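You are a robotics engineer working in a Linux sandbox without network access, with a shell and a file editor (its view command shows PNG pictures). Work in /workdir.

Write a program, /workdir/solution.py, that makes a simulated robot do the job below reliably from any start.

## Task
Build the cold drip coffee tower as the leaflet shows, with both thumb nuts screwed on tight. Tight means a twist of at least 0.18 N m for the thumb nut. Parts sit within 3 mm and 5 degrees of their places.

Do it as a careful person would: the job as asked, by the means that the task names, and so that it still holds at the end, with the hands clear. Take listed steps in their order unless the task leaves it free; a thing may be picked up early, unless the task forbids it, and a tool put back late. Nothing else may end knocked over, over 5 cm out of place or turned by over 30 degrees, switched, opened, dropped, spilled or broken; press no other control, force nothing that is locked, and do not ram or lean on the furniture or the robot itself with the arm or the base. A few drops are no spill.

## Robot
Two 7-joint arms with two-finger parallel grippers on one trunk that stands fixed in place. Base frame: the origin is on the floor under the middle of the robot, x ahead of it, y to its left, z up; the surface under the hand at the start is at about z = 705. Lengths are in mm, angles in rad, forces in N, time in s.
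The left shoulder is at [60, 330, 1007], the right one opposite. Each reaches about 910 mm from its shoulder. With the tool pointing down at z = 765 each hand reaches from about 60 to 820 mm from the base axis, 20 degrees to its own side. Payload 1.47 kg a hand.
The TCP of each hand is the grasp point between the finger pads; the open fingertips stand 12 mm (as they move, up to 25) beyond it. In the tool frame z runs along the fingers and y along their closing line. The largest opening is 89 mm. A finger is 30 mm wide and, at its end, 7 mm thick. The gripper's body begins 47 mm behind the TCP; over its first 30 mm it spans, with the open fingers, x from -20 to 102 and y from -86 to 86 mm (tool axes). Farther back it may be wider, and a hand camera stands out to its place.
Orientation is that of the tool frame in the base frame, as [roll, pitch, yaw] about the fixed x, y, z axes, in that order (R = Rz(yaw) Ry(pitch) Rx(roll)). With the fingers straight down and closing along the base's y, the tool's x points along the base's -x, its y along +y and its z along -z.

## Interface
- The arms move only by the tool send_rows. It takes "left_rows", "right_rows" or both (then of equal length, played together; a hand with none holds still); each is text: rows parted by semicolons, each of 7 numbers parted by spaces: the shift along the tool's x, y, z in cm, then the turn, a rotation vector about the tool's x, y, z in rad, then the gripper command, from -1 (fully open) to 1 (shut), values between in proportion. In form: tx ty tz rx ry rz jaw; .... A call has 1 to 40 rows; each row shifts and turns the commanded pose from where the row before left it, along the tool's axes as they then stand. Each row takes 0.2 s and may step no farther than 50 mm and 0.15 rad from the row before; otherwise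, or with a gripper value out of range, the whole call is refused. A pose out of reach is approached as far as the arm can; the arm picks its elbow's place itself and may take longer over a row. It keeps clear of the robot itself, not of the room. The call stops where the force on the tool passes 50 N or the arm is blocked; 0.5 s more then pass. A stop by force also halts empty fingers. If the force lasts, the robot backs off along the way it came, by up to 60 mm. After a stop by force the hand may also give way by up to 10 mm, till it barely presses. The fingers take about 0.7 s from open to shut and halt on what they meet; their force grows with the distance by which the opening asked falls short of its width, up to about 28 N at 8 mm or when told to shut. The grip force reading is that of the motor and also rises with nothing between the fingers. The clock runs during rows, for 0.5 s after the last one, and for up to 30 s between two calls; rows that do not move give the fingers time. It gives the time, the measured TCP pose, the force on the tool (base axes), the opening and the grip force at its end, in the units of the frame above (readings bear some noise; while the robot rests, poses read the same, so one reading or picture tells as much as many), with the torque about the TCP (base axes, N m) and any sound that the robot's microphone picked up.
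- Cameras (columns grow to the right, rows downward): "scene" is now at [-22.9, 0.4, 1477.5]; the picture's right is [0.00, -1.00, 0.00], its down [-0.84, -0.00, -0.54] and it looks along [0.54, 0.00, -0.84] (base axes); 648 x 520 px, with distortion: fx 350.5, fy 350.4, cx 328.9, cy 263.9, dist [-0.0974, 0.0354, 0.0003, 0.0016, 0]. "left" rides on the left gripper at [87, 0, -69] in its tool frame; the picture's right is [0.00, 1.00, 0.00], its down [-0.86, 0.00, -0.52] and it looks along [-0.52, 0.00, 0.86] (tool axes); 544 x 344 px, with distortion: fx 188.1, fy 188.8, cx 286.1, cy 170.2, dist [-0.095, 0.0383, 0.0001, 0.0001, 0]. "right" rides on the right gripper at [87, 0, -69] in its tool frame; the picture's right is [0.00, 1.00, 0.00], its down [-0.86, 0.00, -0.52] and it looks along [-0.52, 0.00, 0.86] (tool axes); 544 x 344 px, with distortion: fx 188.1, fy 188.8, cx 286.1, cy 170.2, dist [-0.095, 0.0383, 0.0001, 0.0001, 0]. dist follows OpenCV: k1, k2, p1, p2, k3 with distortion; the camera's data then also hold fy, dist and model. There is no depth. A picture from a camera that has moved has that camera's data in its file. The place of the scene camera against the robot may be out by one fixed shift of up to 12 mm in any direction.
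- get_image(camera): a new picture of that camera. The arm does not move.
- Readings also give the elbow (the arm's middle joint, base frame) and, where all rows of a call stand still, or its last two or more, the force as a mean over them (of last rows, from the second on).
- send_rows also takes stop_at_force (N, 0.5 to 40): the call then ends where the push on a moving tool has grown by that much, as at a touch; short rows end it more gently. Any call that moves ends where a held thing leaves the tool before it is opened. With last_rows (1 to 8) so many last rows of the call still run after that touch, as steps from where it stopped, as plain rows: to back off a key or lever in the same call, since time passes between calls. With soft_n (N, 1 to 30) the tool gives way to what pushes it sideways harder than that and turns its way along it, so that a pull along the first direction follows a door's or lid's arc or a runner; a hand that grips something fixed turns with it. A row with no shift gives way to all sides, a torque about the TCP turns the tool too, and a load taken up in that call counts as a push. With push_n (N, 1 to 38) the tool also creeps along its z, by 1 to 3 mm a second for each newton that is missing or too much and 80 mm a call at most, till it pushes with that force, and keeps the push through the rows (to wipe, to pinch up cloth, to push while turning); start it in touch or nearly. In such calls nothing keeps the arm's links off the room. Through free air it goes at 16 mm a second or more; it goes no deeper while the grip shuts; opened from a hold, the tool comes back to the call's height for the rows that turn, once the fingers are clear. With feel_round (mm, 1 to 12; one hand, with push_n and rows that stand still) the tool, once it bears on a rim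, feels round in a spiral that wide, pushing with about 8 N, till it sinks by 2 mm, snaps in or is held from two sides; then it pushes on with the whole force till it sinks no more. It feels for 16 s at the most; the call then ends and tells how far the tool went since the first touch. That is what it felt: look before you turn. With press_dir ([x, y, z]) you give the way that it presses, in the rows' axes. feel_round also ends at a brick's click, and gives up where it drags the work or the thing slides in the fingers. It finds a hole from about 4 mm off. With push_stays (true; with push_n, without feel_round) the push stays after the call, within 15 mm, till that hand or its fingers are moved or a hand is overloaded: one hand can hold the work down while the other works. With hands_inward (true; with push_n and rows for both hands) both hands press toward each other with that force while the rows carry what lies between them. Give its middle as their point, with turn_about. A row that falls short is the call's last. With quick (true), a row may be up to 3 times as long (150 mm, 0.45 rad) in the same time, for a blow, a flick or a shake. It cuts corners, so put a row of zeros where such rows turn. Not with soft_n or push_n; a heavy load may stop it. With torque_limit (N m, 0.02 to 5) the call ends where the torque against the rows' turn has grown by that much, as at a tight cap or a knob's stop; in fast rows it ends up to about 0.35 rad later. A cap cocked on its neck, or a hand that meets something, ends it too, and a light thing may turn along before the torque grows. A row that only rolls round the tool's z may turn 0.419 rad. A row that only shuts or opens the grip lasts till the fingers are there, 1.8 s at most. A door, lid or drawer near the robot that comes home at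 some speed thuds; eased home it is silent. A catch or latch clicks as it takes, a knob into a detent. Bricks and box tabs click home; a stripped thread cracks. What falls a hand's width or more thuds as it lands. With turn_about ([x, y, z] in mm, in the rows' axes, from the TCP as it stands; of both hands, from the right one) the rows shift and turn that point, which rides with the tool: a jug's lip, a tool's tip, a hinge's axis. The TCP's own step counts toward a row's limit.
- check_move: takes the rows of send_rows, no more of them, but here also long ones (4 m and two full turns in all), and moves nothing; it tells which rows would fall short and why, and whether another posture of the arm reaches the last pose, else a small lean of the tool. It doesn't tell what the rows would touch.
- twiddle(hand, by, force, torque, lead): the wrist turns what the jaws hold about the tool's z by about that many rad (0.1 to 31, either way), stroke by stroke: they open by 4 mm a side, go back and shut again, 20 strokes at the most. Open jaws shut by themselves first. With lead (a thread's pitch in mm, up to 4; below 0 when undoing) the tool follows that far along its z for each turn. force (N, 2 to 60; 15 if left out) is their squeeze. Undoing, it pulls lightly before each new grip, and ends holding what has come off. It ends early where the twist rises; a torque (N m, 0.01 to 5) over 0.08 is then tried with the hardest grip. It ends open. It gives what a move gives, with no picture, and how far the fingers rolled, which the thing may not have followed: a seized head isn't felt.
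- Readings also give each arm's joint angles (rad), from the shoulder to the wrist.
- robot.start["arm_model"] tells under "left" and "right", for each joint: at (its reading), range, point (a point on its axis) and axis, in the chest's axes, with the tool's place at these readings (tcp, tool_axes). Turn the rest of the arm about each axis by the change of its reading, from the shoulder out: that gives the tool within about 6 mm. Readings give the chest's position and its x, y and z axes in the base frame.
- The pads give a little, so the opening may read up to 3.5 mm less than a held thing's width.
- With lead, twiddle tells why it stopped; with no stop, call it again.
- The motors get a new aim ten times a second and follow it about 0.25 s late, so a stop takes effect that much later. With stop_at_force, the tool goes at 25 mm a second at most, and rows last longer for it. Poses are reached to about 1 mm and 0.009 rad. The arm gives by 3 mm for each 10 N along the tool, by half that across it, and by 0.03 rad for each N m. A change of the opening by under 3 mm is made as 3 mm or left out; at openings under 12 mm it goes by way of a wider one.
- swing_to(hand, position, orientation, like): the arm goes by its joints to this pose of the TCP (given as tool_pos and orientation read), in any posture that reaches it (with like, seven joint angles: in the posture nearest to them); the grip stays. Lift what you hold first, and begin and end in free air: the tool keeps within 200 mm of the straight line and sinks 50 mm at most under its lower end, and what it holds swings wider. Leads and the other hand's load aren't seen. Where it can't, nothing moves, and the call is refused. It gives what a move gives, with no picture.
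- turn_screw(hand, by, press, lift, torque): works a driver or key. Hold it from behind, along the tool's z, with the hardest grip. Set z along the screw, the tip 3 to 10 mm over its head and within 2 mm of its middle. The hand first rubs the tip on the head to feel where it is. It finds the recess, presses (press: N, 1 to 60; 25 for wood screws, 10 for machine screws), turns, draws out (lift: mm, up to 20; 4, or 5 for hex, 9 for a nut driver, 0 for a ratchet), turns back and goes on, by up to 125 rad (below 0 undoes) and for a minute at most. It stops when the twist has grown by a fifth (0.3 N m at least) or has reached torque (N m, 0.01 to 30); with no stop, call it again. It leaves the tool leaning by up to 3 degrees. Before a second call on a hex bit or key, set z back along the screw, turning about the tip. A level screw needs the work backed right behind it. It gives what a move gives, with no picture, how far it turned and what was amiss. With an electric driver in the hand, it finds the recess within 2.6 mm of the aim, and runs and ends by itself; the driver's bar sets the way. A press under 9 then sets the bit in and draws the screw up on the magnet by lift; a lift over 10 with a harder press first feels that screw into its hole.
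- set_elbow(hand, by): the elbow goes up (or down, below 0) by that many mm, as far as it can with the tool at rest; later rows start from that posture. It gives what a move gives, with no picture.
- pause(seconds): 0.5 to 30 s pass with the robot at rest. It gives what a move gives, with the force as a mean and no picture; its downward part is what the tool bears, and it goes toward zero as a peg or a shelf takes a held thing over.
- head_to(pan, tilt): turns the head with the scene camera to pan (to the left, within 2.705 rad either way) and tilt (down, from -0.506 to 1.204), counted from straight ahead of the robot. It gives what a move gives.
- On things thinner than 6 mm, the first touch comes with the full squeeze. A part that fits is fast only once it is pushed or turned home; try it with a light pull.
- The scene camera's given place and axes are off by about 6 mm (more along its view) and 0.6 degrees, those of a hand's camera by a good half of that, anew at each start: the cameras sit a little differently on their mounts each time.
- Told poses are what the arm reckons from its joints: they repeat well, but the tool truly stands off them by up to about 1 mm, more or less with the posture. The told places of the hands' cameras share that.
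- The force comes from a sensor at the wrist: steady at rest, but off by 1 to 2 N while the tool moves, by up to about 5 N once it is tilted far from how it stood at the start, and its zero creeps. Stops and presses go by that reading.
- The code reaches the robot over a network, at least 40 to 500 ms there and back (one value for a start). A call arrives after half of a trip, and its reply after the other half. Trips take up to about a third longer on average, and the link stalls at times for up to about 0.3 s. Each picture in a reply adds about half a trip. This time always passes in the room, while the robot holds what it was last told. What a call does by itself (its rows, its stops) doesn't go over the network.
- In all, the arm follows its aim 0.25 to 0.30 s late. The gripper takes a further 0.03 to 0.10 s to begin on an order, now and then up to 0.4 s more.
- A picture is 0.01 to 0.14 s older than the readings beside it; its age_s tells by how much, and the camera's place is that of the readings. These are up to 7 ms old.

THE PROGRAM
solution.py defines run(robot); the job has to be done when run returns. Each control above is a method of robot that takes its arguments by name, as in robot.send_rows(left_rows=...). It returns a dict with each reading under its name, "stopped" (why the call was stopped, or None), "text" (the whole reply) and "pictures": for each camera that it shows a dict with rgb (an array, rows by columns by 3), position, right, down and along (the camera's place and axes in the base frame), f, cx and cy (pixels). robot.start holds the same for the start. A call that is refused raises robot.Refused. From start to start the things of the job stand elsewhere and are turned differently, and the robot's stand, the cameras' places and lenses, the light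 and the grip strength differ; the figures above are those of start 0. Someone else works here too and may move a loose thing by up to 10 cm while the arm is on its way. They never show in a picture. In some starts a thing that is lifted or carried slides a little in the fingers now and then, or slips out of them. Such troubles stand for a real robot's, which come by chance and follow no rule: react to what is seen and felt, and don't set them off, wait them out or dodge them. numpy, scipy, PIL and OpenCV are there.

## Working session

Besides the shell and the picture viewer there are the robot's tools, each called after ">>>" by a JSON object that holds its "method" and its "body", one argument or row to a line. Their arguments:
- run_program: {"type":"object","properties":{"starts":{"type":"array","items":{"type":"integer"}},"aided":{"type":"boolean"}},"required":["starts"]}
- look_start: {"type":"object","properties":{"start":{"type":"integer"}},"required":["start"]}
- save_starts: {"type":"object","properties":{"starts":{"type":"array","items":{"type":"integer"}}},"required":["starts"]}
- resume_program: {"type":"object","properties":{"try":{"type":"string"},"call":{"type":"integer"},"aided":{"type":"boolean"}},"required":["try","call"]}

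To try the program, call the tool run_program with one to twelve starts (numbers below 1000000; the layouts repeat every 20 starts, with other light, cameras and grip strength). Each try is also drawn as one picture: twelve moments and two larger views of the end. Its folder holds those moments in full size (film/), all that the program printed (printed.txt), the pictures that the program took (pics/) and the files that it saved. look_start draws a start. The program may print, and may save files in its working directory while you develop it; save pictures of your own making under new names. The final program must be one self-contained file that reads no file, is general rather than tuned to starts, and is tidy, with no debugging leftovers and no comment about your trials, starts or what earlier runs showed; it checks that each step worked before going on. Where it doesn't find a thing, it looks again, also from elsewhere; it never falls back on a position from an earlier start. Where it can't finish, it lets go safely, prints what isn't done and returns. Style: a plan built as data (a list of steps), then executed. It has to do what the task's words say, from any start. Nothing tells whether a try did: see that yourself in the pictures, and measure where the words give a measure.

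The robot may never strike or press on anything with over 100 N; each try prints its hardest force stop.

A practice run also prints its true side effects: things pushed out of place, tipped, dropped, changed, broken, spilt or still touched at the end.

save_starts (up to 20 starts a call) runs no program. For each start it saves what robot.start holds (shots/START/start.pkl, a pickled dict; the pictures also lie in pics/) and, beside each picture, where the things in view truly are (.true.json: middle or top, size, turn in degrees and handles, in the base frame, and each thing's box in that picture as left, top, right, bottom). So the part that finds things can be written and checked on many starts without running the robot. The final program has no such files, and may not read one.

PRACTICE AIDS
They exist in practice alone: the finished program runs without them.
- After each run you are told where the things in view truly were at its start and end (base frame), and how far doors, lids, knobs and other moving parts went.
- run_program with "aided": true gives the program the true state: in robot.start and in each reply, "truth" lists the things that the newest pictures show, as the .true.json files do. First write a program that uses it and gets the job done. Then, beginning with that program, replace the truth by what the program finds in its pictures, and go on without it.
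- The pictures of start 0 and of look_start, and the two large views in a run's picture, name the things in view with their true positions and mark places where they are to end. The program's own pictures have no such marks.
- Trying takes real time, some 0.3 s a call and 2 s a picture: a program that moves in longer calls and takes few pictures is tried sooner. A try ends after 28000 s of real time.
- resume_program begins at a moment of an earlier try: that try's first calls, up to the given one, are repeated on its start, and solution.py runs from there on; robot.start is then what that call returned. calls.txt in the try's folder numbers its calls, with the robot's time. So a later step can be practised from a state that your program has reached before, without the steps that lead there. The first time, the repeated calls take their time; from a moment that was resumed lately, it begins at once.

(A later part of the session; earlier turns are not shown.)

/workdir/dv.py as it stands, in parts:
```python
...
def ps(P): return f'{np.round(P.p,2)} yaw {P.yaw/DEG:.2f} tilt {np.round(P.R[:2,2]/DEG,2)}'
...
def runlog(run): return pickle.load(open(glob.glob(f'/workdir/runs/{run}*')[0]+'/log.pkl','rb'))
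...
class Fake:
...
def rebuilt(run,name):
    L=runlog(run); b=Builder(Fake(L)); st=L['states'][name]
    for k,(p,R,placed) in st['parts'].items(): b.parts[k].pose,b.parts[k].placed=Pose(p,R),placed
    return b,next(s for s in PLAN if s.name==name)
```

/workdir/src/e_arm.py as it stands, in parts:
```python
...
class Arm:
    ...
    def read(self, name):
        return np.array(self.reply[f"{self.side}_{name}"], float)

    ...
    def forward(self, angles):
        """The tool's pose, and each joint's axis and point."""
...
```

```bash
cd /workdir && cat src/g_job.py; cat dev/trace.py; cat build.py; cat dv.py; cat ed.py; cat sec.sh
```

```text
# ---------------------------------------------------------------- the job

@dataclass
class Step:
    name: str
    kind: Kind
    onto: tuple             # the part that takes it, or the two that it spans
    seat: tuple             # where its underside ends, in their frame
    depth: float            # how far it goes in or on
    ending: str = "seat"    # "seat", "drop" (the fingers cannot follow it all the way) or "screw"


PLAN = [
    Step("drip jug", JUG, ("tower base",), (0, 0, 19), 5),
    Step("jug funnel", FUNNEL, ("drip jug",), (0, 0, 73), 7),
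    Step("first long post", LONG_POST, ("tower base",), (-70, 0, 10), 14),
    Step("second long post", LONG_POST, ("tower base",), (70, 0, 10), 14),
    Step("cup shelf", CUP_SHELF, ("first long post", "second long post"), (0, 0, 139), 26),
    Step("grounds cup", CUP, ("cup shelf",), (0, 0, -18), 30),
    Step("sieve disc", SIEVE, ("grounds cup",), (0, 0, 4), 60, "drop"),
    Step("cup lid", CUP_LID, ("grounds cup",), (0, 0, 57), 7),
    Step("first short post", SHORT_POST, ("first long post",), (0, 0, 151), 14),
    Step("second short post", SHORT_POST, ("second long post",), (0, 0, 151), 14),
    Step("flask shelf", FLASK_SHELF, ("first short post", "second short post"), (0, 0, 85), 22),
    Step("first thumb nut", NUT, ("first short post",), (0, 0, 97), 10, "screw"),
    Step("second thumb nut", NUT, ("second short post",), (0, 0, 97), 10, "screw"),
    Step("water flask", FLASK, ("flask shelf",), (0, 0, -9), 21),
    Step("valve needle", NEEDLE, ("water flask",), (0, 0, 4), 100),
    Step("flask lid", FLASK_LID, ("water flask",), (0, 0, 97), 36),
]

THREAD, LEAD = 8.0, 1.25                    # how far a nut runs down, in all and in one turn
STILL = [.3, .3, .15, .003, .003, .005]     # the slack of a part that has stayed put in the fingers
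# Where to try in turn, about the place that the pictures give.
ASIDE = sorted(((x, y) for x in range(-2, 3) for y in range(-2, 3) if abs(x * y) < 4), key=lambda way: np.hypot(*way))


def grasp_of(kind, pitch):
    """The tool's pose in the frame of the part that it grips."""
    grip, axes = kind.grip, tool_axes(0, pitch * DEG)
    return Pose([grip.along, 0, grip.height] - axes[:, 2] * (finger_reach(grip.width) - grip.past), axes)


class Builder(Bench):
    def __init__(self, robot):
        super().__init__(robot, [Part(step.name, step.kind) for step in PLAN])

    def seat_of(self, step):
        hosts = [self.parts[name].pose for name in step.onto]
        places = [host.place(step.seat) for host in hosts]
        across = places[-1] - places[0]
        return upright(np.mean(places, 0), np.arctan2(across[1], across[0]) if len(hosts) > 1 else hosts[0].yaw)

    # ---- choosing a hand and a grasp

    def stance(self, arm, part, pose, pitch, rise):
        """Of the turns of this pose that leave the part the same, the one that the arm takes it best in; and its cost."""
        best, period = (np.inf, None), part.kind.period or 15 * DEG
        way = pose.p - arm.shoulder
        for spin in np.arange(0, 2 * np.pi - 0.01, period):
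            turned = pose @ upright((0, 0, 0), spin)
            tool = turned @ grasp_of(part.kind, pitch)
            cost = abs(turned.yaw - 0.6 * np.arctan2(way[1], way[0])) * 3
            if abs(turned.yaw) > 125 * DEG or cost >= best[0]:
                continue
            room = min(self.clearance(tool.moved(UP * up), part.kind.grip.width + 14, [part] + self.beneath(pose))
                       for up in (0, 25, 50, 80))
            cost += max(0.0, 16 - room) if room > 0 else np.inf
            if cost < best[0] and all(arm.posture(tool.moved(UP * up)) is not None for up in (0, rise)):
                best = cost, turned
        return best

    def beneath(self, pose):
        """The parts of the tower that stand on this pose's axis: the hand is meant to come close to them."""
        return [part for part in self.known() if part.placed and norm((part.pose.p - pose.p)[:2]) < 10]

    def choose(self, part, start, seat, depth):
        """The arm, the lean of its hand, and the part's pose as it is taken and as it is put."""
        options = []
        for arm in self.arms:
            for rank, pitch in enumerate(part.kind.grip.pitches):
                cost, taken = self.stance(arm, part, start, pitch, 60)
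                more, put = self.stance(arm, part, seat, pitch, depth + 25) if taken else (np.inf, None)
                if put:
                    options.append((cost + more + 3 * rank + norm(start.p - arm.shoulder) / 50, arm, pitch, taken, put))
        return min(options, key=lambda option: option[0])[1:] if options else None

    # ---- picking up

    def pick(self, arm, part, pitch):
        width, grasp = part.kind.grip.width, grasp_of(part.kind, pitch)
        over = part.kind.shape.height - part.kind.grip.height + 28
        self.use(arm)
        for up in (over + 70, over, 0):
            goal = (part.pose @ grasp).moved(UP * up)
            if up > over:
                self.travel(arm, goal)
                arm.open_to(width + 16)
            elif arm.move(goal, 5, stop_at_force=6) and arm.pose.p[2] > goal.p[2] + 3:
                arm.shift(UP * 40)
                raise Setback(f"the hand met something on its way to the {part.name}")
            near, turned = part.middle, part.pose
            if not self.track(part, self.look(arm)):
                arm.shift(UP * (over + 20 - min(up, over)))
                self.find_again(arm, part, near)
                raise Setback(f"the {part.name} was not where it had been")
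            if not part.kind.period:
                part.pose = part.pose.moved(0, UP * wrap(turned.yaw - part.pose.yaw))
        arm.open_to(0)
        if abs(arm.gap - width) > 3.5:
            arm.open_to(width + 16)
            arm.shift(UP * (over + 20))
            raise Setback(f"the fingers did not close on the {part.name}")
        arm.holds, arm.held = part, self.squared(part.kind, arm.pose.inverse() @ part.pose)
        view = self.look(arm).within(arm.pose)
        arm.held = refine(part.kind.shape, [view], arm.held, STILL, spans=(2, 1.5, 1.5)).pose
        arm.outline = as_seen(part.kind.shape, view, arm.held)
        arm.go(arm.pose.moved(UP * 25), 8)

    @staticmethod
    def squared(kind, held):
        """The pose in the tool frame after the closing pads have set the part square and midway between them."""
        pads = held.R[:, 1] if kind.period else unit(np.array([0, -1, 0]) + held.R[1, 2] * held.R[:, 2])
        squared, gripped = held.moved(0, np.cross(pads, [0, -1, 0])), (kind.grip.along, 0, kind.grip.height)
        squared.p += held.place(gripped) * [1, 0, 1] - squared.place(gripped)
        return squared

    def see_held(self, arm, view):
        """Measures how the part sits in the fingers, where it may have slid or swung since the last look."""
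        part, view = arm.holds, view.within(arm.pose)
        grip = part.kind.grip
        down, pads = -arm.pose.R[2], arm.held.place((grip.along, 0, grip.height))
        still = refine(arm.outline, [view], arm.held, STILL, spans=(2, 1.5, 1.5))
        slid = [arm.held.about(pads, [0, swing, 0]).moved(down * sink) for sink in grip.sinks for swing in (0, -.06, .06)]
        fits = [refine(arm.outline, [view], pose, [.7, .3, .2 + max(grip.sinks) / 6, .003, .02, .005], spans=(3, 2, 1.5, 1.5))
                for pose in slid]
        best = max(fits, key=lambda fit: fit.score * (1 - 1.5 * norm(turn_of(fit.pose.R @ arm.held.R.T))))
        if best.score > 1.25 * still.score:
            arm.held = best.pose
        part.pose = arm.pose @ arm.held

    # ---- putting in place

    def see_hosts(self, step, view):
        for name in step.onto:
            host = self.parts[name]
            host.views = host.views[-2:] + [view]
            host.pose = refine(host.kind.shape, host.views, host.pose, [2, 2, .3, .003, .003, .02], spans=(3, 2, 1.5, 1.5)).pose

    def aim(self, arm, step, yaw, up):
        """The tool's pose that holds the part upright, `up` above its seat."""
        seat = self.seat_of(step)
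        yaw = yaw + (wrap(seat.yaw - yaw, step.kind.period) if step.kind.period else 0)
        return upright(seat.p + UP * up, yaw) @ arm.held.inverse()

    def line_up(self, arm, target):
        """Shifts the held part's underside to the target, as nearly as the arm's steps allow."""
        for _ in range(3):
            miss = target - (arm.pose @ arm.held).p
            if abs(miss[:2]).max() < 0.6 and abs(miss[2]) < 1.5:
                break
            if arm.shift(np.round(miss), 2, stop_at_force=3):
                break

    def bring(self, arm, step, yaw):
        back = -np.array([np.cos(yaw), np.sin(yaw), 0]) * (0 if step.kind.period else 70)
        self.travel(arm, self.aim(arm, step, yaw, step.depth + 45).moved(back))
        for up in (step.depth + 20, step.depth + 8):
            view = self.look(arm)
            self.see_held(arm, view)
            self.see_hosts(step, view)
            goal = self.aim(arm, step, yaw, up)
            arm.go(Pose((*goal.p[:2], max(arm.pose.p[2], goal.p[2])), goal.R))
            arm.go(arm.pose.moved(UP * (goal.p[2] - arm.pose.p[2])), 15)
        view = self.look(arm)
        self.see_held(arm, view)
        self.see_hosts(step, view)

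    def height_over(self, arm, seat):
        return (arm.pose @ arm.held).p[2] - seat.p[2]

    def lower(self, arm, seat, to, step, force=3):
        return arm.shift(UP * (to - self.height_over(arm, seat)), step, stop_at_force=force)

    def insert(self, arm, step):
        """Lowers the part by feel. Where it bears on a rim, it is lifted a little and tried a little aside."""
        seat, end = self.seat_of(step), -2.5
        if step.ending == "drop":       # only the thin ends of the fingers fit into the host
            end = self.height_over(arm, seat) - (arm.pose.p[2] - finger_reach(arm.gap) - self.parts[step.onto[0]].top + 7)
        middle, height, tries = seat.p, step.depth, 0
        while tries < len(ASIDE):
            self.line_up(arm, np.r_[middle[:2] + ASIDE[tries], seat.p[2] + height + 3])
            self.lower(arm, seat, end, 1.0)
            reached, tries = self.height_over(arm, seat), tries + 1
            if reached < end + 4.5 or step.ending == "screw":
                return
            if reached < height - 3.5:
                middle, height, tries = (arm.pose @ arm.held).p, reached, 1
            height = max(height, reached)
            arm.shift(UP * (height + 3 - reached), 3)
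            self.see_held(arm, self.look(arm))
        raise Trouble(f"the {step.name} does not go into its place")

    def release(self, arm, spare=10):
        part, arm.holds = arm.holds, None
        part.pose, part.views = arm.pose @ arm.held, []
        arm.open_to(part.kind.grip.width + spare)
        arm.go(arm.pose.moved(UP * 45), 10)

    def screw(self, arm, step):
        """Runs the nut down stroke by stroke, squares the post that it has dragged round, and tightens it."""
        middle, floor, left = (arm.pose @ arm.held).p[:2], self.seat_of(step).p[2], THREAD

        def regrip(heading):
            arm.open_to(NUT.grip.width + 8)
            arm.roll(arm.pose.yaw - heading, 0.4)
            arm.held = grasp_of(NUT, 0).inverse()
            arm.go(upright((*middle, floor + max(left, 0)), heading) @ grasp_of(NUT, 0))
            arm.open_to(0)

        for _ in range(26):
            heading = arm.pose.yaw
            hard = arm.roll(heading + 1.3, 0.25, torque_limit=0.08)
            if hard and left < 3:
                break
            if hard:        # cocked on the thread
                arm.roll(-1.0, 0.2)
            left -= (heading - arm.pose.yaw) / (2 * np.pi) * LEAD
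            regrip(1.3)
        else:
            raise Trouble(f"the {step.name} does not run down")
        left = 0
        regrip(-0.3)
        arm.roll(-0.8, 0.1)                         # the post follows to the other end of its play
        arm.roll(0.05, 0.03)                        # and back to the middle,
        arm.send([np.zeros(6)] * 5, push_n=5)       # where a push holds it
        arm.roll(1.3, 0.1, push_n=5, torque_limit=0.1)
        for limit in (0.25, 0.25, 0.22, 0.2):
            regrip(0.5)
            if arm.roll(1.0, 0.08, torque_limit=limit):
                return
        raise Trouble(f"the {step.name} could not be made tight")

    def hand_over(self, part, step):
        """Sets a part down where the arm that reaches its place can take it."""
        for ahead, aside in ((-120, 0), (-130, 50), (-130, -50), (120, 0), (-170, 0)):
            spot = upright(self.base.pose.p + [ahead, aside, 0])
            if any(other.kind.shape.distance(other.pose.local(spot.p + UP * 10)) < 45 for other in self.known([part])):
                continue
            there, onward = self.choose(part, part.pose, spot, 10), self.choose(part, spot, self.seat_of(step), step.depth)
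            if there and onward:
                arm, pitch, part.pose, put = there
                self.pick(arm, part, pitch)
                self.travel(arm, put.moved(UP * 40) @ arm.held.inverse())
                self.see_held(arm, self.look(arm))
                arm.go(put.moved(UP * 12) @ arm.held.inverse())
                self.lower(arm, spot, -3, 1.0)
                return self.release(arm)
        raise Trouble(f"the {step.name} is out of reach")

    def carry_out(self, step):
        part = self.parts[step.name]
        if not self.choose(part, part.pose, self.seat_of(step), step.depth):
            self.hand_over(part, step)
        arm, pitch, part.pose, put = self.choose(part, part.pose, self.seat_of(step), step.depth)
        self.pick(arm, part, pitch)
        self.bring(arm, step, put.yaw)
        self.insert(arm, step)
        if step.ending == "screw":
            self.screw(arm, step)
        self.release(arm, 4 if step.ending == "drop" else 10)
        part.pose, part.placed = upright((*part.pose.p[:2], self.seat_of(step).p[2]), part.pose.yaw), True
        arm.open_to(WIDEST)
        view = self.look(arm)
        part.pose, part.views = judged(part.kind, [view], part.pose, [2, 2, .5, .005, .005, .05]).pose, [view]

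    def perform(self, step):
        for _ in range(4):
            try:
                return self.carry_out(step)
            except Setback as setback:
                print(f"{setback}; trying again")
                if isinstance(setback, Slipped):
                    raise
        raise Trouble(f"the {step.name} could not be put in place")


def run(robot):
    builder = Builder(robot)
    builder.survey()
    for step in PLAN:
        builder.perform(step)
    builder.use(None)
# ---- development trace
import pickle, traceback, sys, time
np.set_printoptions(precision=1, suppress=True, linewidth=200)
LOG = {'views': [], 'states': {}, 'fits': []}
OUT = []; BRIEF = []
def say(*a): OUT.append(' '.join(str(x) for x in a))
def pp(P): return f'{P.p} y{P.yaw/DEG:.1f} t{P.R[:2,2]/DEG}'
class Spy:
    def __init__(s, robot): s.r = robot; s.n = 0; s.start = robot.start; s.Refused = robot.Refused; s.pic = None
    def __getattr__(s, k):
        f = getattr(s.r, k)
        def call(**kw):
            r = f(**kw); s.n += 1
            if k == 'get_image': s.pic = r['pictures'][kw['camera']]; s.truth = r.get('truth'); return r
            side = kw.get('hand') or ('left' if 'left_rows' in kw else 'right')
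            g = lambda n: np.array(r[side + '_' + n])
            opt = {a: b for a, b in kw.items() if 'rows' not in a and a not in ('like', 'orientation', 'position', 'hand')}
            say(f'   {s.n} {k[:4]} {side[0]} {g("tool_pos")} F{g("wrist_force")} T{g("ft_torque")*1000} gap {g("finger_gap")} j6 {g("joint angles")[5]:.1f} el {g("elbow")[2]:.0f}', opt or '', (r['stopped'] or '')[:75], r.get('sound') or '')
            if k == 'twiddle' or 'thud' in r['text'] or 'click' in r['text']: say('      TEXT', ' | '.join(l for l in r['text'].splitlines() if not l.startswith(('left', 'right', 'chest', 'head', 'clock'))))
            return r
        return call
def wrapm(cls, name, before=None, after=None):
    f = getattr(cls, name)
    def g(*a, **k):
        c = before(*a, **k) if before else None
        r = f(*a, **k)
        if after: after(r, c, *a, **k)
        return r
    setattr(cls, name, g)
def _look(v, c, b, arm):
    v.n = b.robot.n
    LOG['views'].append(dict(n=v.n, pic=b.robot.pic, side=arm.side, tool=(arm.pose.p, arm.pose.R), gap=arm.gap, mount=(arm.mount.p, arm.mount.R), grey=arm.grey,
                             holds=arm.holds and arm.holds.name, parts={p.name: (p.pose.p, p.pose.R) for p in b.known()}, truth=b.robot.truth))
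    say(f'   {v.n} look')
wrapm(Bench, 'look', after=_look)
SC = []
def truth_off(b, part):
    mid = part.pose.place([0, 0, part.kind.shape.height / 2]); word = part.name.split()[-1]
    T = [(np.array(t['centre']) - mid, t['tilt']) for t in b.robot.truth or [] if t['name'].split()[-1] == word and norm(np.array(t['centre']) - mid) < 30]
    return '%s %d' % min(T, key=lambda t: norm(t[0])) if T else None
_j = judged
def judged(*a, **k):
    f = _j(*a, **k); SC.append(round(float(f.score), 2)); return f
wrapm(Bench, 'track', lambda b, p, v: (SC.clear(), p.pose)[1], lambda r, c, b, p, v: say('  track', p.name, r, 'moved', p.pose.p - c.p, pp(p.pose), SC[:4], 'true', truth_off(b, p)))
RS = []
_r = refine
def refine(*a, **k):
    f = _r(*a, **k); RS.append(round(float(f.score), 2)); return f
wrapm(Builder, 'see_held', lambda b, a, v: (RS.clear(), a.held)[1], lambda r, c, b, a, v: say('  held d', a.holds.pose.p - (a.pose @ c).p, turn_of(a.holds.pose.R @ (a.pose @ c).R.T) / DEG, 'is', pp(a.holds.pose), RS[0], max(RS[1:]), 'SLID' if a.held is not c else '', 'true', truth_off(b, a.holds)))
wrapm(Builder, 'see_hosts', lambda b, s, v: b.seat_of(s), lambda r, c, b, s, v: say('  seat d', b.seat_of(s).p - c.p, pp(b.seat_of(s)), [pp(b.parts[n].pose) for n in s.onto] if len(s.onto) > 1 else ''))
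wrapm(Builder, 'line_up', after=lambda r, c, b, a, t: say('  lined up, off', (a.pose @ a.held).p - t))
wrapm(Builder, 'lower', after=lambda r, c, b, a, s, *x, **k: say('  lowered to', round(b.height_over(a, s), 1), 'for', x[0], 'STOP' if r else ''))
wrapm(Builder, 'choose', after=lambda r, c, b, p, *x: say('  choose', r and (r[0].side, r[1], round(r[2].yaw / DEG), round(r[3].yaw / DEG))))
def _state(b, step):
    LOG['states'][step.name] = dict(n=b.robot.n, active=b.active and b.active.side, arms=[dict(mount=(a.mount.p.tolist(), a.mount.R.tolist()), grey=list(map(float, a.grey)), opening=a.opening) for a in b.arms],
                                    parts={p.name: (p.pose.p.tolist(), p.pose.R.tolist(), p.placed) for p in b.known()})
    say(f'== {step.name} at call {b.robot.n}'); return len(OUT), time.time(), b.robot.n
def _done(r, c, b, step):
    p = b.parts[step.name]; say('  placed', pp(p.pose), 'off', p.pose.p - b.seat_of(step).p, SC[-1:], 'true', truth_off(b, p))
    part = OUT[c[0]:]
    n = sum("lined up" in l for l in part); slid = sum('SLID' in l for l in part)
    if step.ending == 'screw': BRIEF.append(str([l.split("torque_limit': ")[1][:4] for l in part if 'torque_limit' in l][-2:]) + f" {sum('torque_limit' in l for l in part)} strokes")
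    BRIEF.append(f"{step.name.split()[-1]} {[l.split()[2] for l in part if 'lowered' in l][-1]}" + (f' x{n}' if n > 1 else '') + ' slid' * slid)
wrapm(Builder, 'perform', _state, _done)
wrapm(Bench, 'survey', after=lambda r, c, b: [say('  found', p.name, pp(p.pose)) for p in b.known()])
_run = run
RESUME = LAST = None
def run(robot):
    spy = Spy(robot)
    try:
        if RESUME:
            name, st, model = RESUME; spy.n = st['n']; spy.start = {**model, **robot.start}
            def restore(b):
                for a, d in zip(b.arms, st['arms']):
                    a.mount, a.grey, a.opening = Pose(*d['mount']), d['grey'], d['opening']; a.send([np.zeros(6)])
                    if a.side == st['active']: b.active = a
                for k, (p, R, placed) in st['parts'].items(): b.parts[k].pose, b.parts[k].placed = Pose(p, R), placed
            Bench.survey = restore
            i = [s.name for s in PLAN].index(name); perform = Builder.perform
            Builder.perform = lambda b, s: perform(b, s) if i <= PLAN.index(s) <= ([x.name for x in PLAN].index(LAST) if LAST else 99) else None
        LOG['model'] = {k: spy.start.get(k) for k in ('arm_model', 'chest position', 'chest axes')}
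        _run(spy)
    except Exception:
        say(traceback.format_exc()); print(traceback.format_exc()[-250:])
    finally:
        print(', '.join(BRIEF))
        open('trace.txt', 'w').write('\n'.join(OUT) + '\n'); pickle.dump(LOG, open('log.pkl', 'wb'))
import glob,sys,pickle,numpy as np
parts=sorted(glob.glob('/workdir/src/[a-z]_*.py'))
text=''.join(open(f).read() for f in parts)
def pl(x):
    if isinstance(x,dict): return {k:pl(v) for k,v in x.items()}
    if isinstance(x,(list,tuple)): return [pl(v) for v in x]
    return x.tolist() if hasattr(x,'tolist') else x
for extra in sys.argv[1:]:
    if ':' in extra:      # run:first step[:last step]
        run,name,*last=extra.split(':'); d=glob.glob(f'/workdir/runs/{run}*')[0]; L=pickle.load(open(d+'/log.pkl','rb'))
        text+=f'\nRESUME = {(name,pl(L["states"][name]),pl(L["model"]))!r}\nLAST = {(last or [None])[0]!r}\n'; print('resume',d.split('/')[-1],'call',L['states'][name]['n'])
    else: text+='\n\n'+open('/workdir/dev/'+extra+'.py').read()
compile(text,'solution.py','exec')
open('/workdir/solution.py','w').write(text); print(len(text.splitlines()),'lines')
import glob,pickle,json,sys,time
import lib
from lib import stack,ortho,dirs
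for f in sorted(glob.glob('/workdir/src/[a-z]_*.py')): exec(compile(open(f).read(),f,'exec'))
np.set_printoptions(precision=2,suppress=True,linewidth=200)
def draw(view,items,scale=2,crop=None,others=()):
    """items: (shape,pose)"""
    im=cv2.resize(np.clip(view.image,0,255).astype(np.uint8)[:,:,::-1],None,fx=scale,fy=scale,interpolation=cv2.INTER_CUBIC)
    allp=[]
    for shape,pose in items:
        p,t=view.edges(shape,pose)
        if not len(p): continue
        uv=(view.project(pose.place(p))+0.5)*scale-0.5; allp.append(uv)
        for q in uv: cv2.circle(im,tuple(np.round(q).astype(int)),1 if scale>3 else 0,(255,0,255),-1)
    if crop is not None and allp:
        uv=np.vstack(allp); a=np.maximum(uv.min(0)-crop*scale,0).astype(int); b=(uv.max(0)+crop*scale).astype(int); im=im[a[1]:b[1],a[0]:b[0]]
    return im
def ps(P): return f'{np.round(P.p,2)} yaw {P.yaw/DEG:.2f} tilt {np.round(P.R[:2,2]/DEG,2)}'
MOUNT0={'right':Pose([-3.43,2.68,-4.1],turn(np.array([-.16,-.1,.4])*DEG)),'left':Pose([-1.38,2.2,-.39],turn(np.array([-.57,.16,-.1])*DEG))}
def calpic(p,mount):
    c=View(p,mount).camera; q=dict(p); q.update(position=c.p,right=c.R[:,0],down=c.R[:,1],along=c.R[:,2]); return q
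SH={'tower base':BASE,'long post':LONG_POST,'short post':SHORT_POST,'drip jug':JUG,'jug funnel':FUNNEL,'cup shelf':CUP_SHELF,'grounds cup':CUP,'sieve disc':SIEVE,'cup lid':CUP_LID,'flask shelf':FLASK_SHELF,'water flask':FLASK,'valve needle':NEEDLE,'flask lid':FLASK_LID,'thumb nut':NUT}
KIND=dict(SH); SH={k:v.shape for k,v in KIND.items()}
def truepose(t): return upright(np.array(t['centre'])-[0,0,t['size'][2]/2],t['yaw']*DEG)
def toolpose(r,h): return Pose(r[h+'_tool_pos'],Rotation.from_euler('xyz',r[h+'_orientation']).as_matrix())
def runlog(run): return pickle.load(open(glob.glob(f'/workdir/runs/{run}*')[0]+'/log.pkl','rb'))
NAMES={s.name:s.kind for s in PLAN}; NAMES['tower base']=BASE
def logview(L,n):
    d=next(v for v in L['views'] if v['n']==n); v=View(d['pic'],Pose(*d['mount']),d['grey']); v.tool=Pose(*d['tool']); v.d=d
    v.parts={k:Pose(*p) for k,p in d['parts'].items()}
    v.masks=[(hand_shape(round(d['gap'])),v.tool)]+[(NAMES[k].shape,p) for k,p in v.parts.items()]
    return v
class Fake:
    def __init__(s,L): s.start=L['model']
def rebuilt(run,name):
    L=runlog(run); b=Builder(Fake(L)); st=L['states'][name]
    for k,(p,R,placed) in st['parts'].items(): b.parts[k].pose,b.parts[k].placed=Pose(p,R),placed
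    return b,next(s for s in PLAN if s.name==name)
def sub(path, old, new, count=1):
    path='/workdir/'+path
    t=open(path).read(); assert old in t, (path, old); open(path,'w').write(t.replace(old,new) if count==0 else t.replace(old,new,count))
def between(path, a, b, new):
    path='/workdir/'+path
    t=open(path).read(); i=t.index(a); j=t.index(b,i) if b else len(t); open(path,'w').write(t[:i]+new+t[j:])
A,B,C,D,E_,F,G=['src/'+n for n in ('a_geom.py','b_parts.py','c_vision.py','d_search.py','e_arm.py','f_bench.py','g_job.py')]
#!/bin/bash
# sec.sh run "step" [all]
f=$(ls -d runs/$1*|head -1)/trace.txt
awk -v s="== $2" 'index($0,"== ")==1{p=index($0,s)==1} p' $f | if [ -n "$3" ]; then cat; else grep -v -E "^   [0-9]+ (send|look|swin)" ; fi | cut -c1-${W:-175}
```

```bash
cd /workdir && ls runs | tail -30; ls runs/024_start2; ls runs/024_start2/film; ls shots | head -30; nproc; free -g
```

```text
010_start12
010_start13
010_start14
010_start15
010_start16
010_start17
010_start18
010_start19
011_start1
012_start1
013_start1
014_start1
015_start1
016_start1
017_start0
017_start2
018_start0
019_start0
020_start0
021_start0
022_start0
023_start0
024_start15
024_start2
024_start3
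024_start4
024_start5
024_start6
024_start7
024_start8
calls.txt
film
film.png
log.pkl
pics
printed.txt
solution.py
trace.txt
00_0s.png
01_12s.png
02_28s.png
03_47s.png
04_93s.png
05_107s.png
06_130s.png
07_147s.png
08_179s.png
09_220s.png
10_245s.png
11_279s.png
0
1
10
11
12
13
14
15
16
17
18
19
2
3
4
5
6
7
8
9
2
               total        used        free      shared  buff/cache   available
Mem:               3           0           3           0           0           3
Swap:              0           0           0
```

View /workdir/start0/pics/000_scene.png

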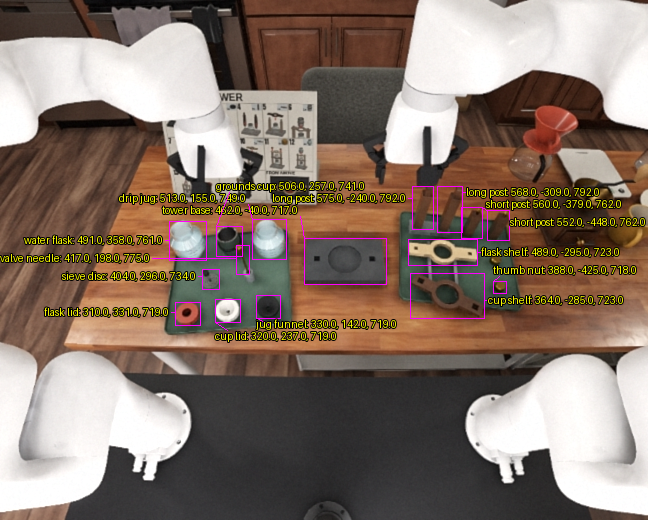

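```bash
cd /workdir && cp -r src src_024 && cat > tmp/k1.py <<'E'
exec(open('/workdir/dv.py').read())
L=runlog('024_start3')
m=L['model']['arm_model']
for s in ('left','right'):
    print(s, np.array(m[s]['range']).T, np.array(m[s]['axis'][0]))
a=Arm(Fake(L),'left')
t,ax,pts=a.forward(np.zeros(7)); print(t.p,t.R); print(ax); print(pts)
b,step=rebuilt('024_start3','cup shelf'); print(ps(b.parts['cup shelf'].pose))
b,step=rebuilt('024_start4','cup shelf'); print(ps(b.parts['cup shelf'].pose))
E
python3 tmp/k1.py; grep -n "j6" runs/024_start5/trace.txt | awk '{for(i=1;i<=NF;i++) if($i=="j6") print $(i+1)}' | sort -n | uniq -c | head -30; tail -12 runs/024_start2/trace.txt | cut -c1-200
```

```text
left [[-3.05 -2.02 -3.05 -0.05 -3.05 -1.66 -3.05]
 [ 3.05  2.06  3.05  3.16  3.05  3.11  3.05]] [ 0.  0. -1.]
right [[-3.05 -2.02 -3.05 -0.05 -3.05 -1.66 -3.05]
 [ 3.05  2.06  3.05  3.16  3.05  3.11  3.05]] [0. 0. 1.]
[ -40.96  330.13 1889.24] [[-1. -0. -0.]
 [ 0. -1.  0.]
 [-0.  0.  1.]]
[[ 0.  0. -1.]
 [-0.  1.  0.]
 [ 0.  0. -1.]
 [-0.  1. -0.]
 [ 0. -0. -1.]
 [ 0.  1. -0.]
 [ 0. -0. -1.]]
[[  60.    330.1  1007.  ]
 [  60.    330.1  1007.  ]
 [  59.95  330.06 1300.04]
 [ 112.46  330.15 1300.04]
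 [  35.01  330.15 1642.52]
 [  35.01  330.15 1642.52]
 [ -40.99  330.13 1739.44]]
[ 353.83 -392.19  712.62] yaw 92.81 tilt [-11.93  -0.6 ]
[ 361.11 -390.76  717.  ] yaw 50.96 tilt [-11.48   1.43]
      2 -0.5
      2 -0.3
      2 0.1
      9 0.2
     19 0.3
     41 0.4
     24 0.5
      8 0.6
     27 0.7
     50 0.8
     32 0.9
     19 1.0
     26 1.1
    204 1.2
     53 1.3
     14 1.4
    ~~~~~~~~~~~^^^^^^^^^^^^^^^^^^^^^^^^^^^^^^^^^^^^^^^^^^^^^^^^^^^^^^^^^^^^
  File "solution.py", line 780, in travel
    arm.go(station)
    ~~~~~~^^^^^^^^^
  File "solution.py", line 672, in go
    stopped = self.move(goal, step)
  File "solution.py", line 665, in move
    stopped = self.send(rows[first:first + 40], **options)
  File "solution.py", line 653, in send
    raise Slipped(f"the {self.holds.name} slipped out of the fingers")
<run_path>.Slipped: the cup shelf slipped out of the fingers
```

View /workdir/runs/024_start5/film/07_513s.png

```text
The path /workdir/runs/024_start5/film/07_513s.png does not exist. Please provide a valid path.
```

```bash
cd /workdir && ls runs/024_start5/film; cat dev/lab.py dev/x.py
```

```text
00_0s.png
01_35s.png
02_111s.png
03_159s.png
04_222s.png
05_308s.png
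06_478s.png
07_666s.png
08_826s.png
09_969s.png
10_1198s.png
11_1366s.png
np.set_printoptions(precision=1, suppress=True, linewidth=200)
class Lab:
    def __init__(s, robot):
        s.robot = robot
        s.a = a = Arm.__new__(Arm); a.robot, a.side, a.reply, a.bias, a.holds, a.opening = robot, 'right', robot.start, np.zeros(3), None, 0.0
        s.p0 = a.pose.p; s.out = []
    def truth(s, tag, stop=None, look=True):
        a = s.a
        T = s.robot.get_image(camera='scene').get('truth', []) if look else []
        if look and len([t for t in T if abs(t['centre'][1] - s.p0[1]) < 10]) < 3: T += s.robot.get_image(camera='right').get('truth', [])
        T = {(t['name'][:5]): ([int(c) for c in t['centre']], int(t['yaw']), t['tilt']) for t in T if abs(t['centre'][1] - s.p0[1]) < 10}
        s.out.append(f'{tag} {a.pose.p} hd {a.pose.yaw / DEG:.1f} F{a.force} Tz {a.read("ft_torque")[2]:.2f} g{a.read("grip_force")} {(stop or "")[15:70]} {[v for k, v in sorted(T.items())]}')
    def roll(s, by, step=0.3, **k):
        n = int(np.ceil(abs(by) / step))
        return s.a.send([[0, 0, 0, 0, 0, by / n]] * n + [np.zeros(6)], **k)
    def regrip(s, z, heading=1.3):
        a = s.a; a.open_to(34); s.roll(-(heading - a.pose.yaw), 0.41)
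        a.move(Pose((*s.p0[:2], z), tool_axes(heading))); a.open_to(0)
    def twiddle(s, **k):
        s.a.reply = r = s.robot.twiddle(hand='right', **k)
        s.out.append('   ' + str(k) + ' | '.join(l for l in r['text'].splitlines() if not l.startswith(('left', 'right', 'chest', 'head', 'clock'))))
def run(robot):
    lab = Lab(robot)
    try: experiment(lab, lab.a)
    finally: open('lab.txt', 'w').write('\n'.join(lab.out) + '\n')
def experiment(L, a):
    z = L.p0[2] - 1; turned = 0
    for k in range(20):
        if k: L.regrip(max(z - turned * 1.25 / 2 / np.pi, 993))
        h = a.pose.yaw
        s = L.roll(h + 1.3, 0.3, torque_limit=0.08); turned += h - a.pose.yaw
        if s: break
    L.truth(f'roll {k}', s)
    def peek(tag):
        a.open_to(34); L.truth(tag + ' open'); a.open_to(0)
    for push, back in ((8, .7), (5, .7), (3, .7), (8, .55), (12, .7)):
        L.regrip(995, 0.0)
        L.roll(-back, 0.1); L.truth('back')
        a.send([np.zeros(6)] * 5, push_n=push); L.truth('push', look=False)
        s = L.roll(1.2, 0.1, push_n=push, torque_limit=0.1); L.truth(f'push {push}', s); peek('')
        if push == 12:
            L.regrip(995, 0.4)
            s = L.roll(0.8, 0.08, torque_limit=0.25); L.truth('tight', s); peek('')
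    a.open_to(34)
```

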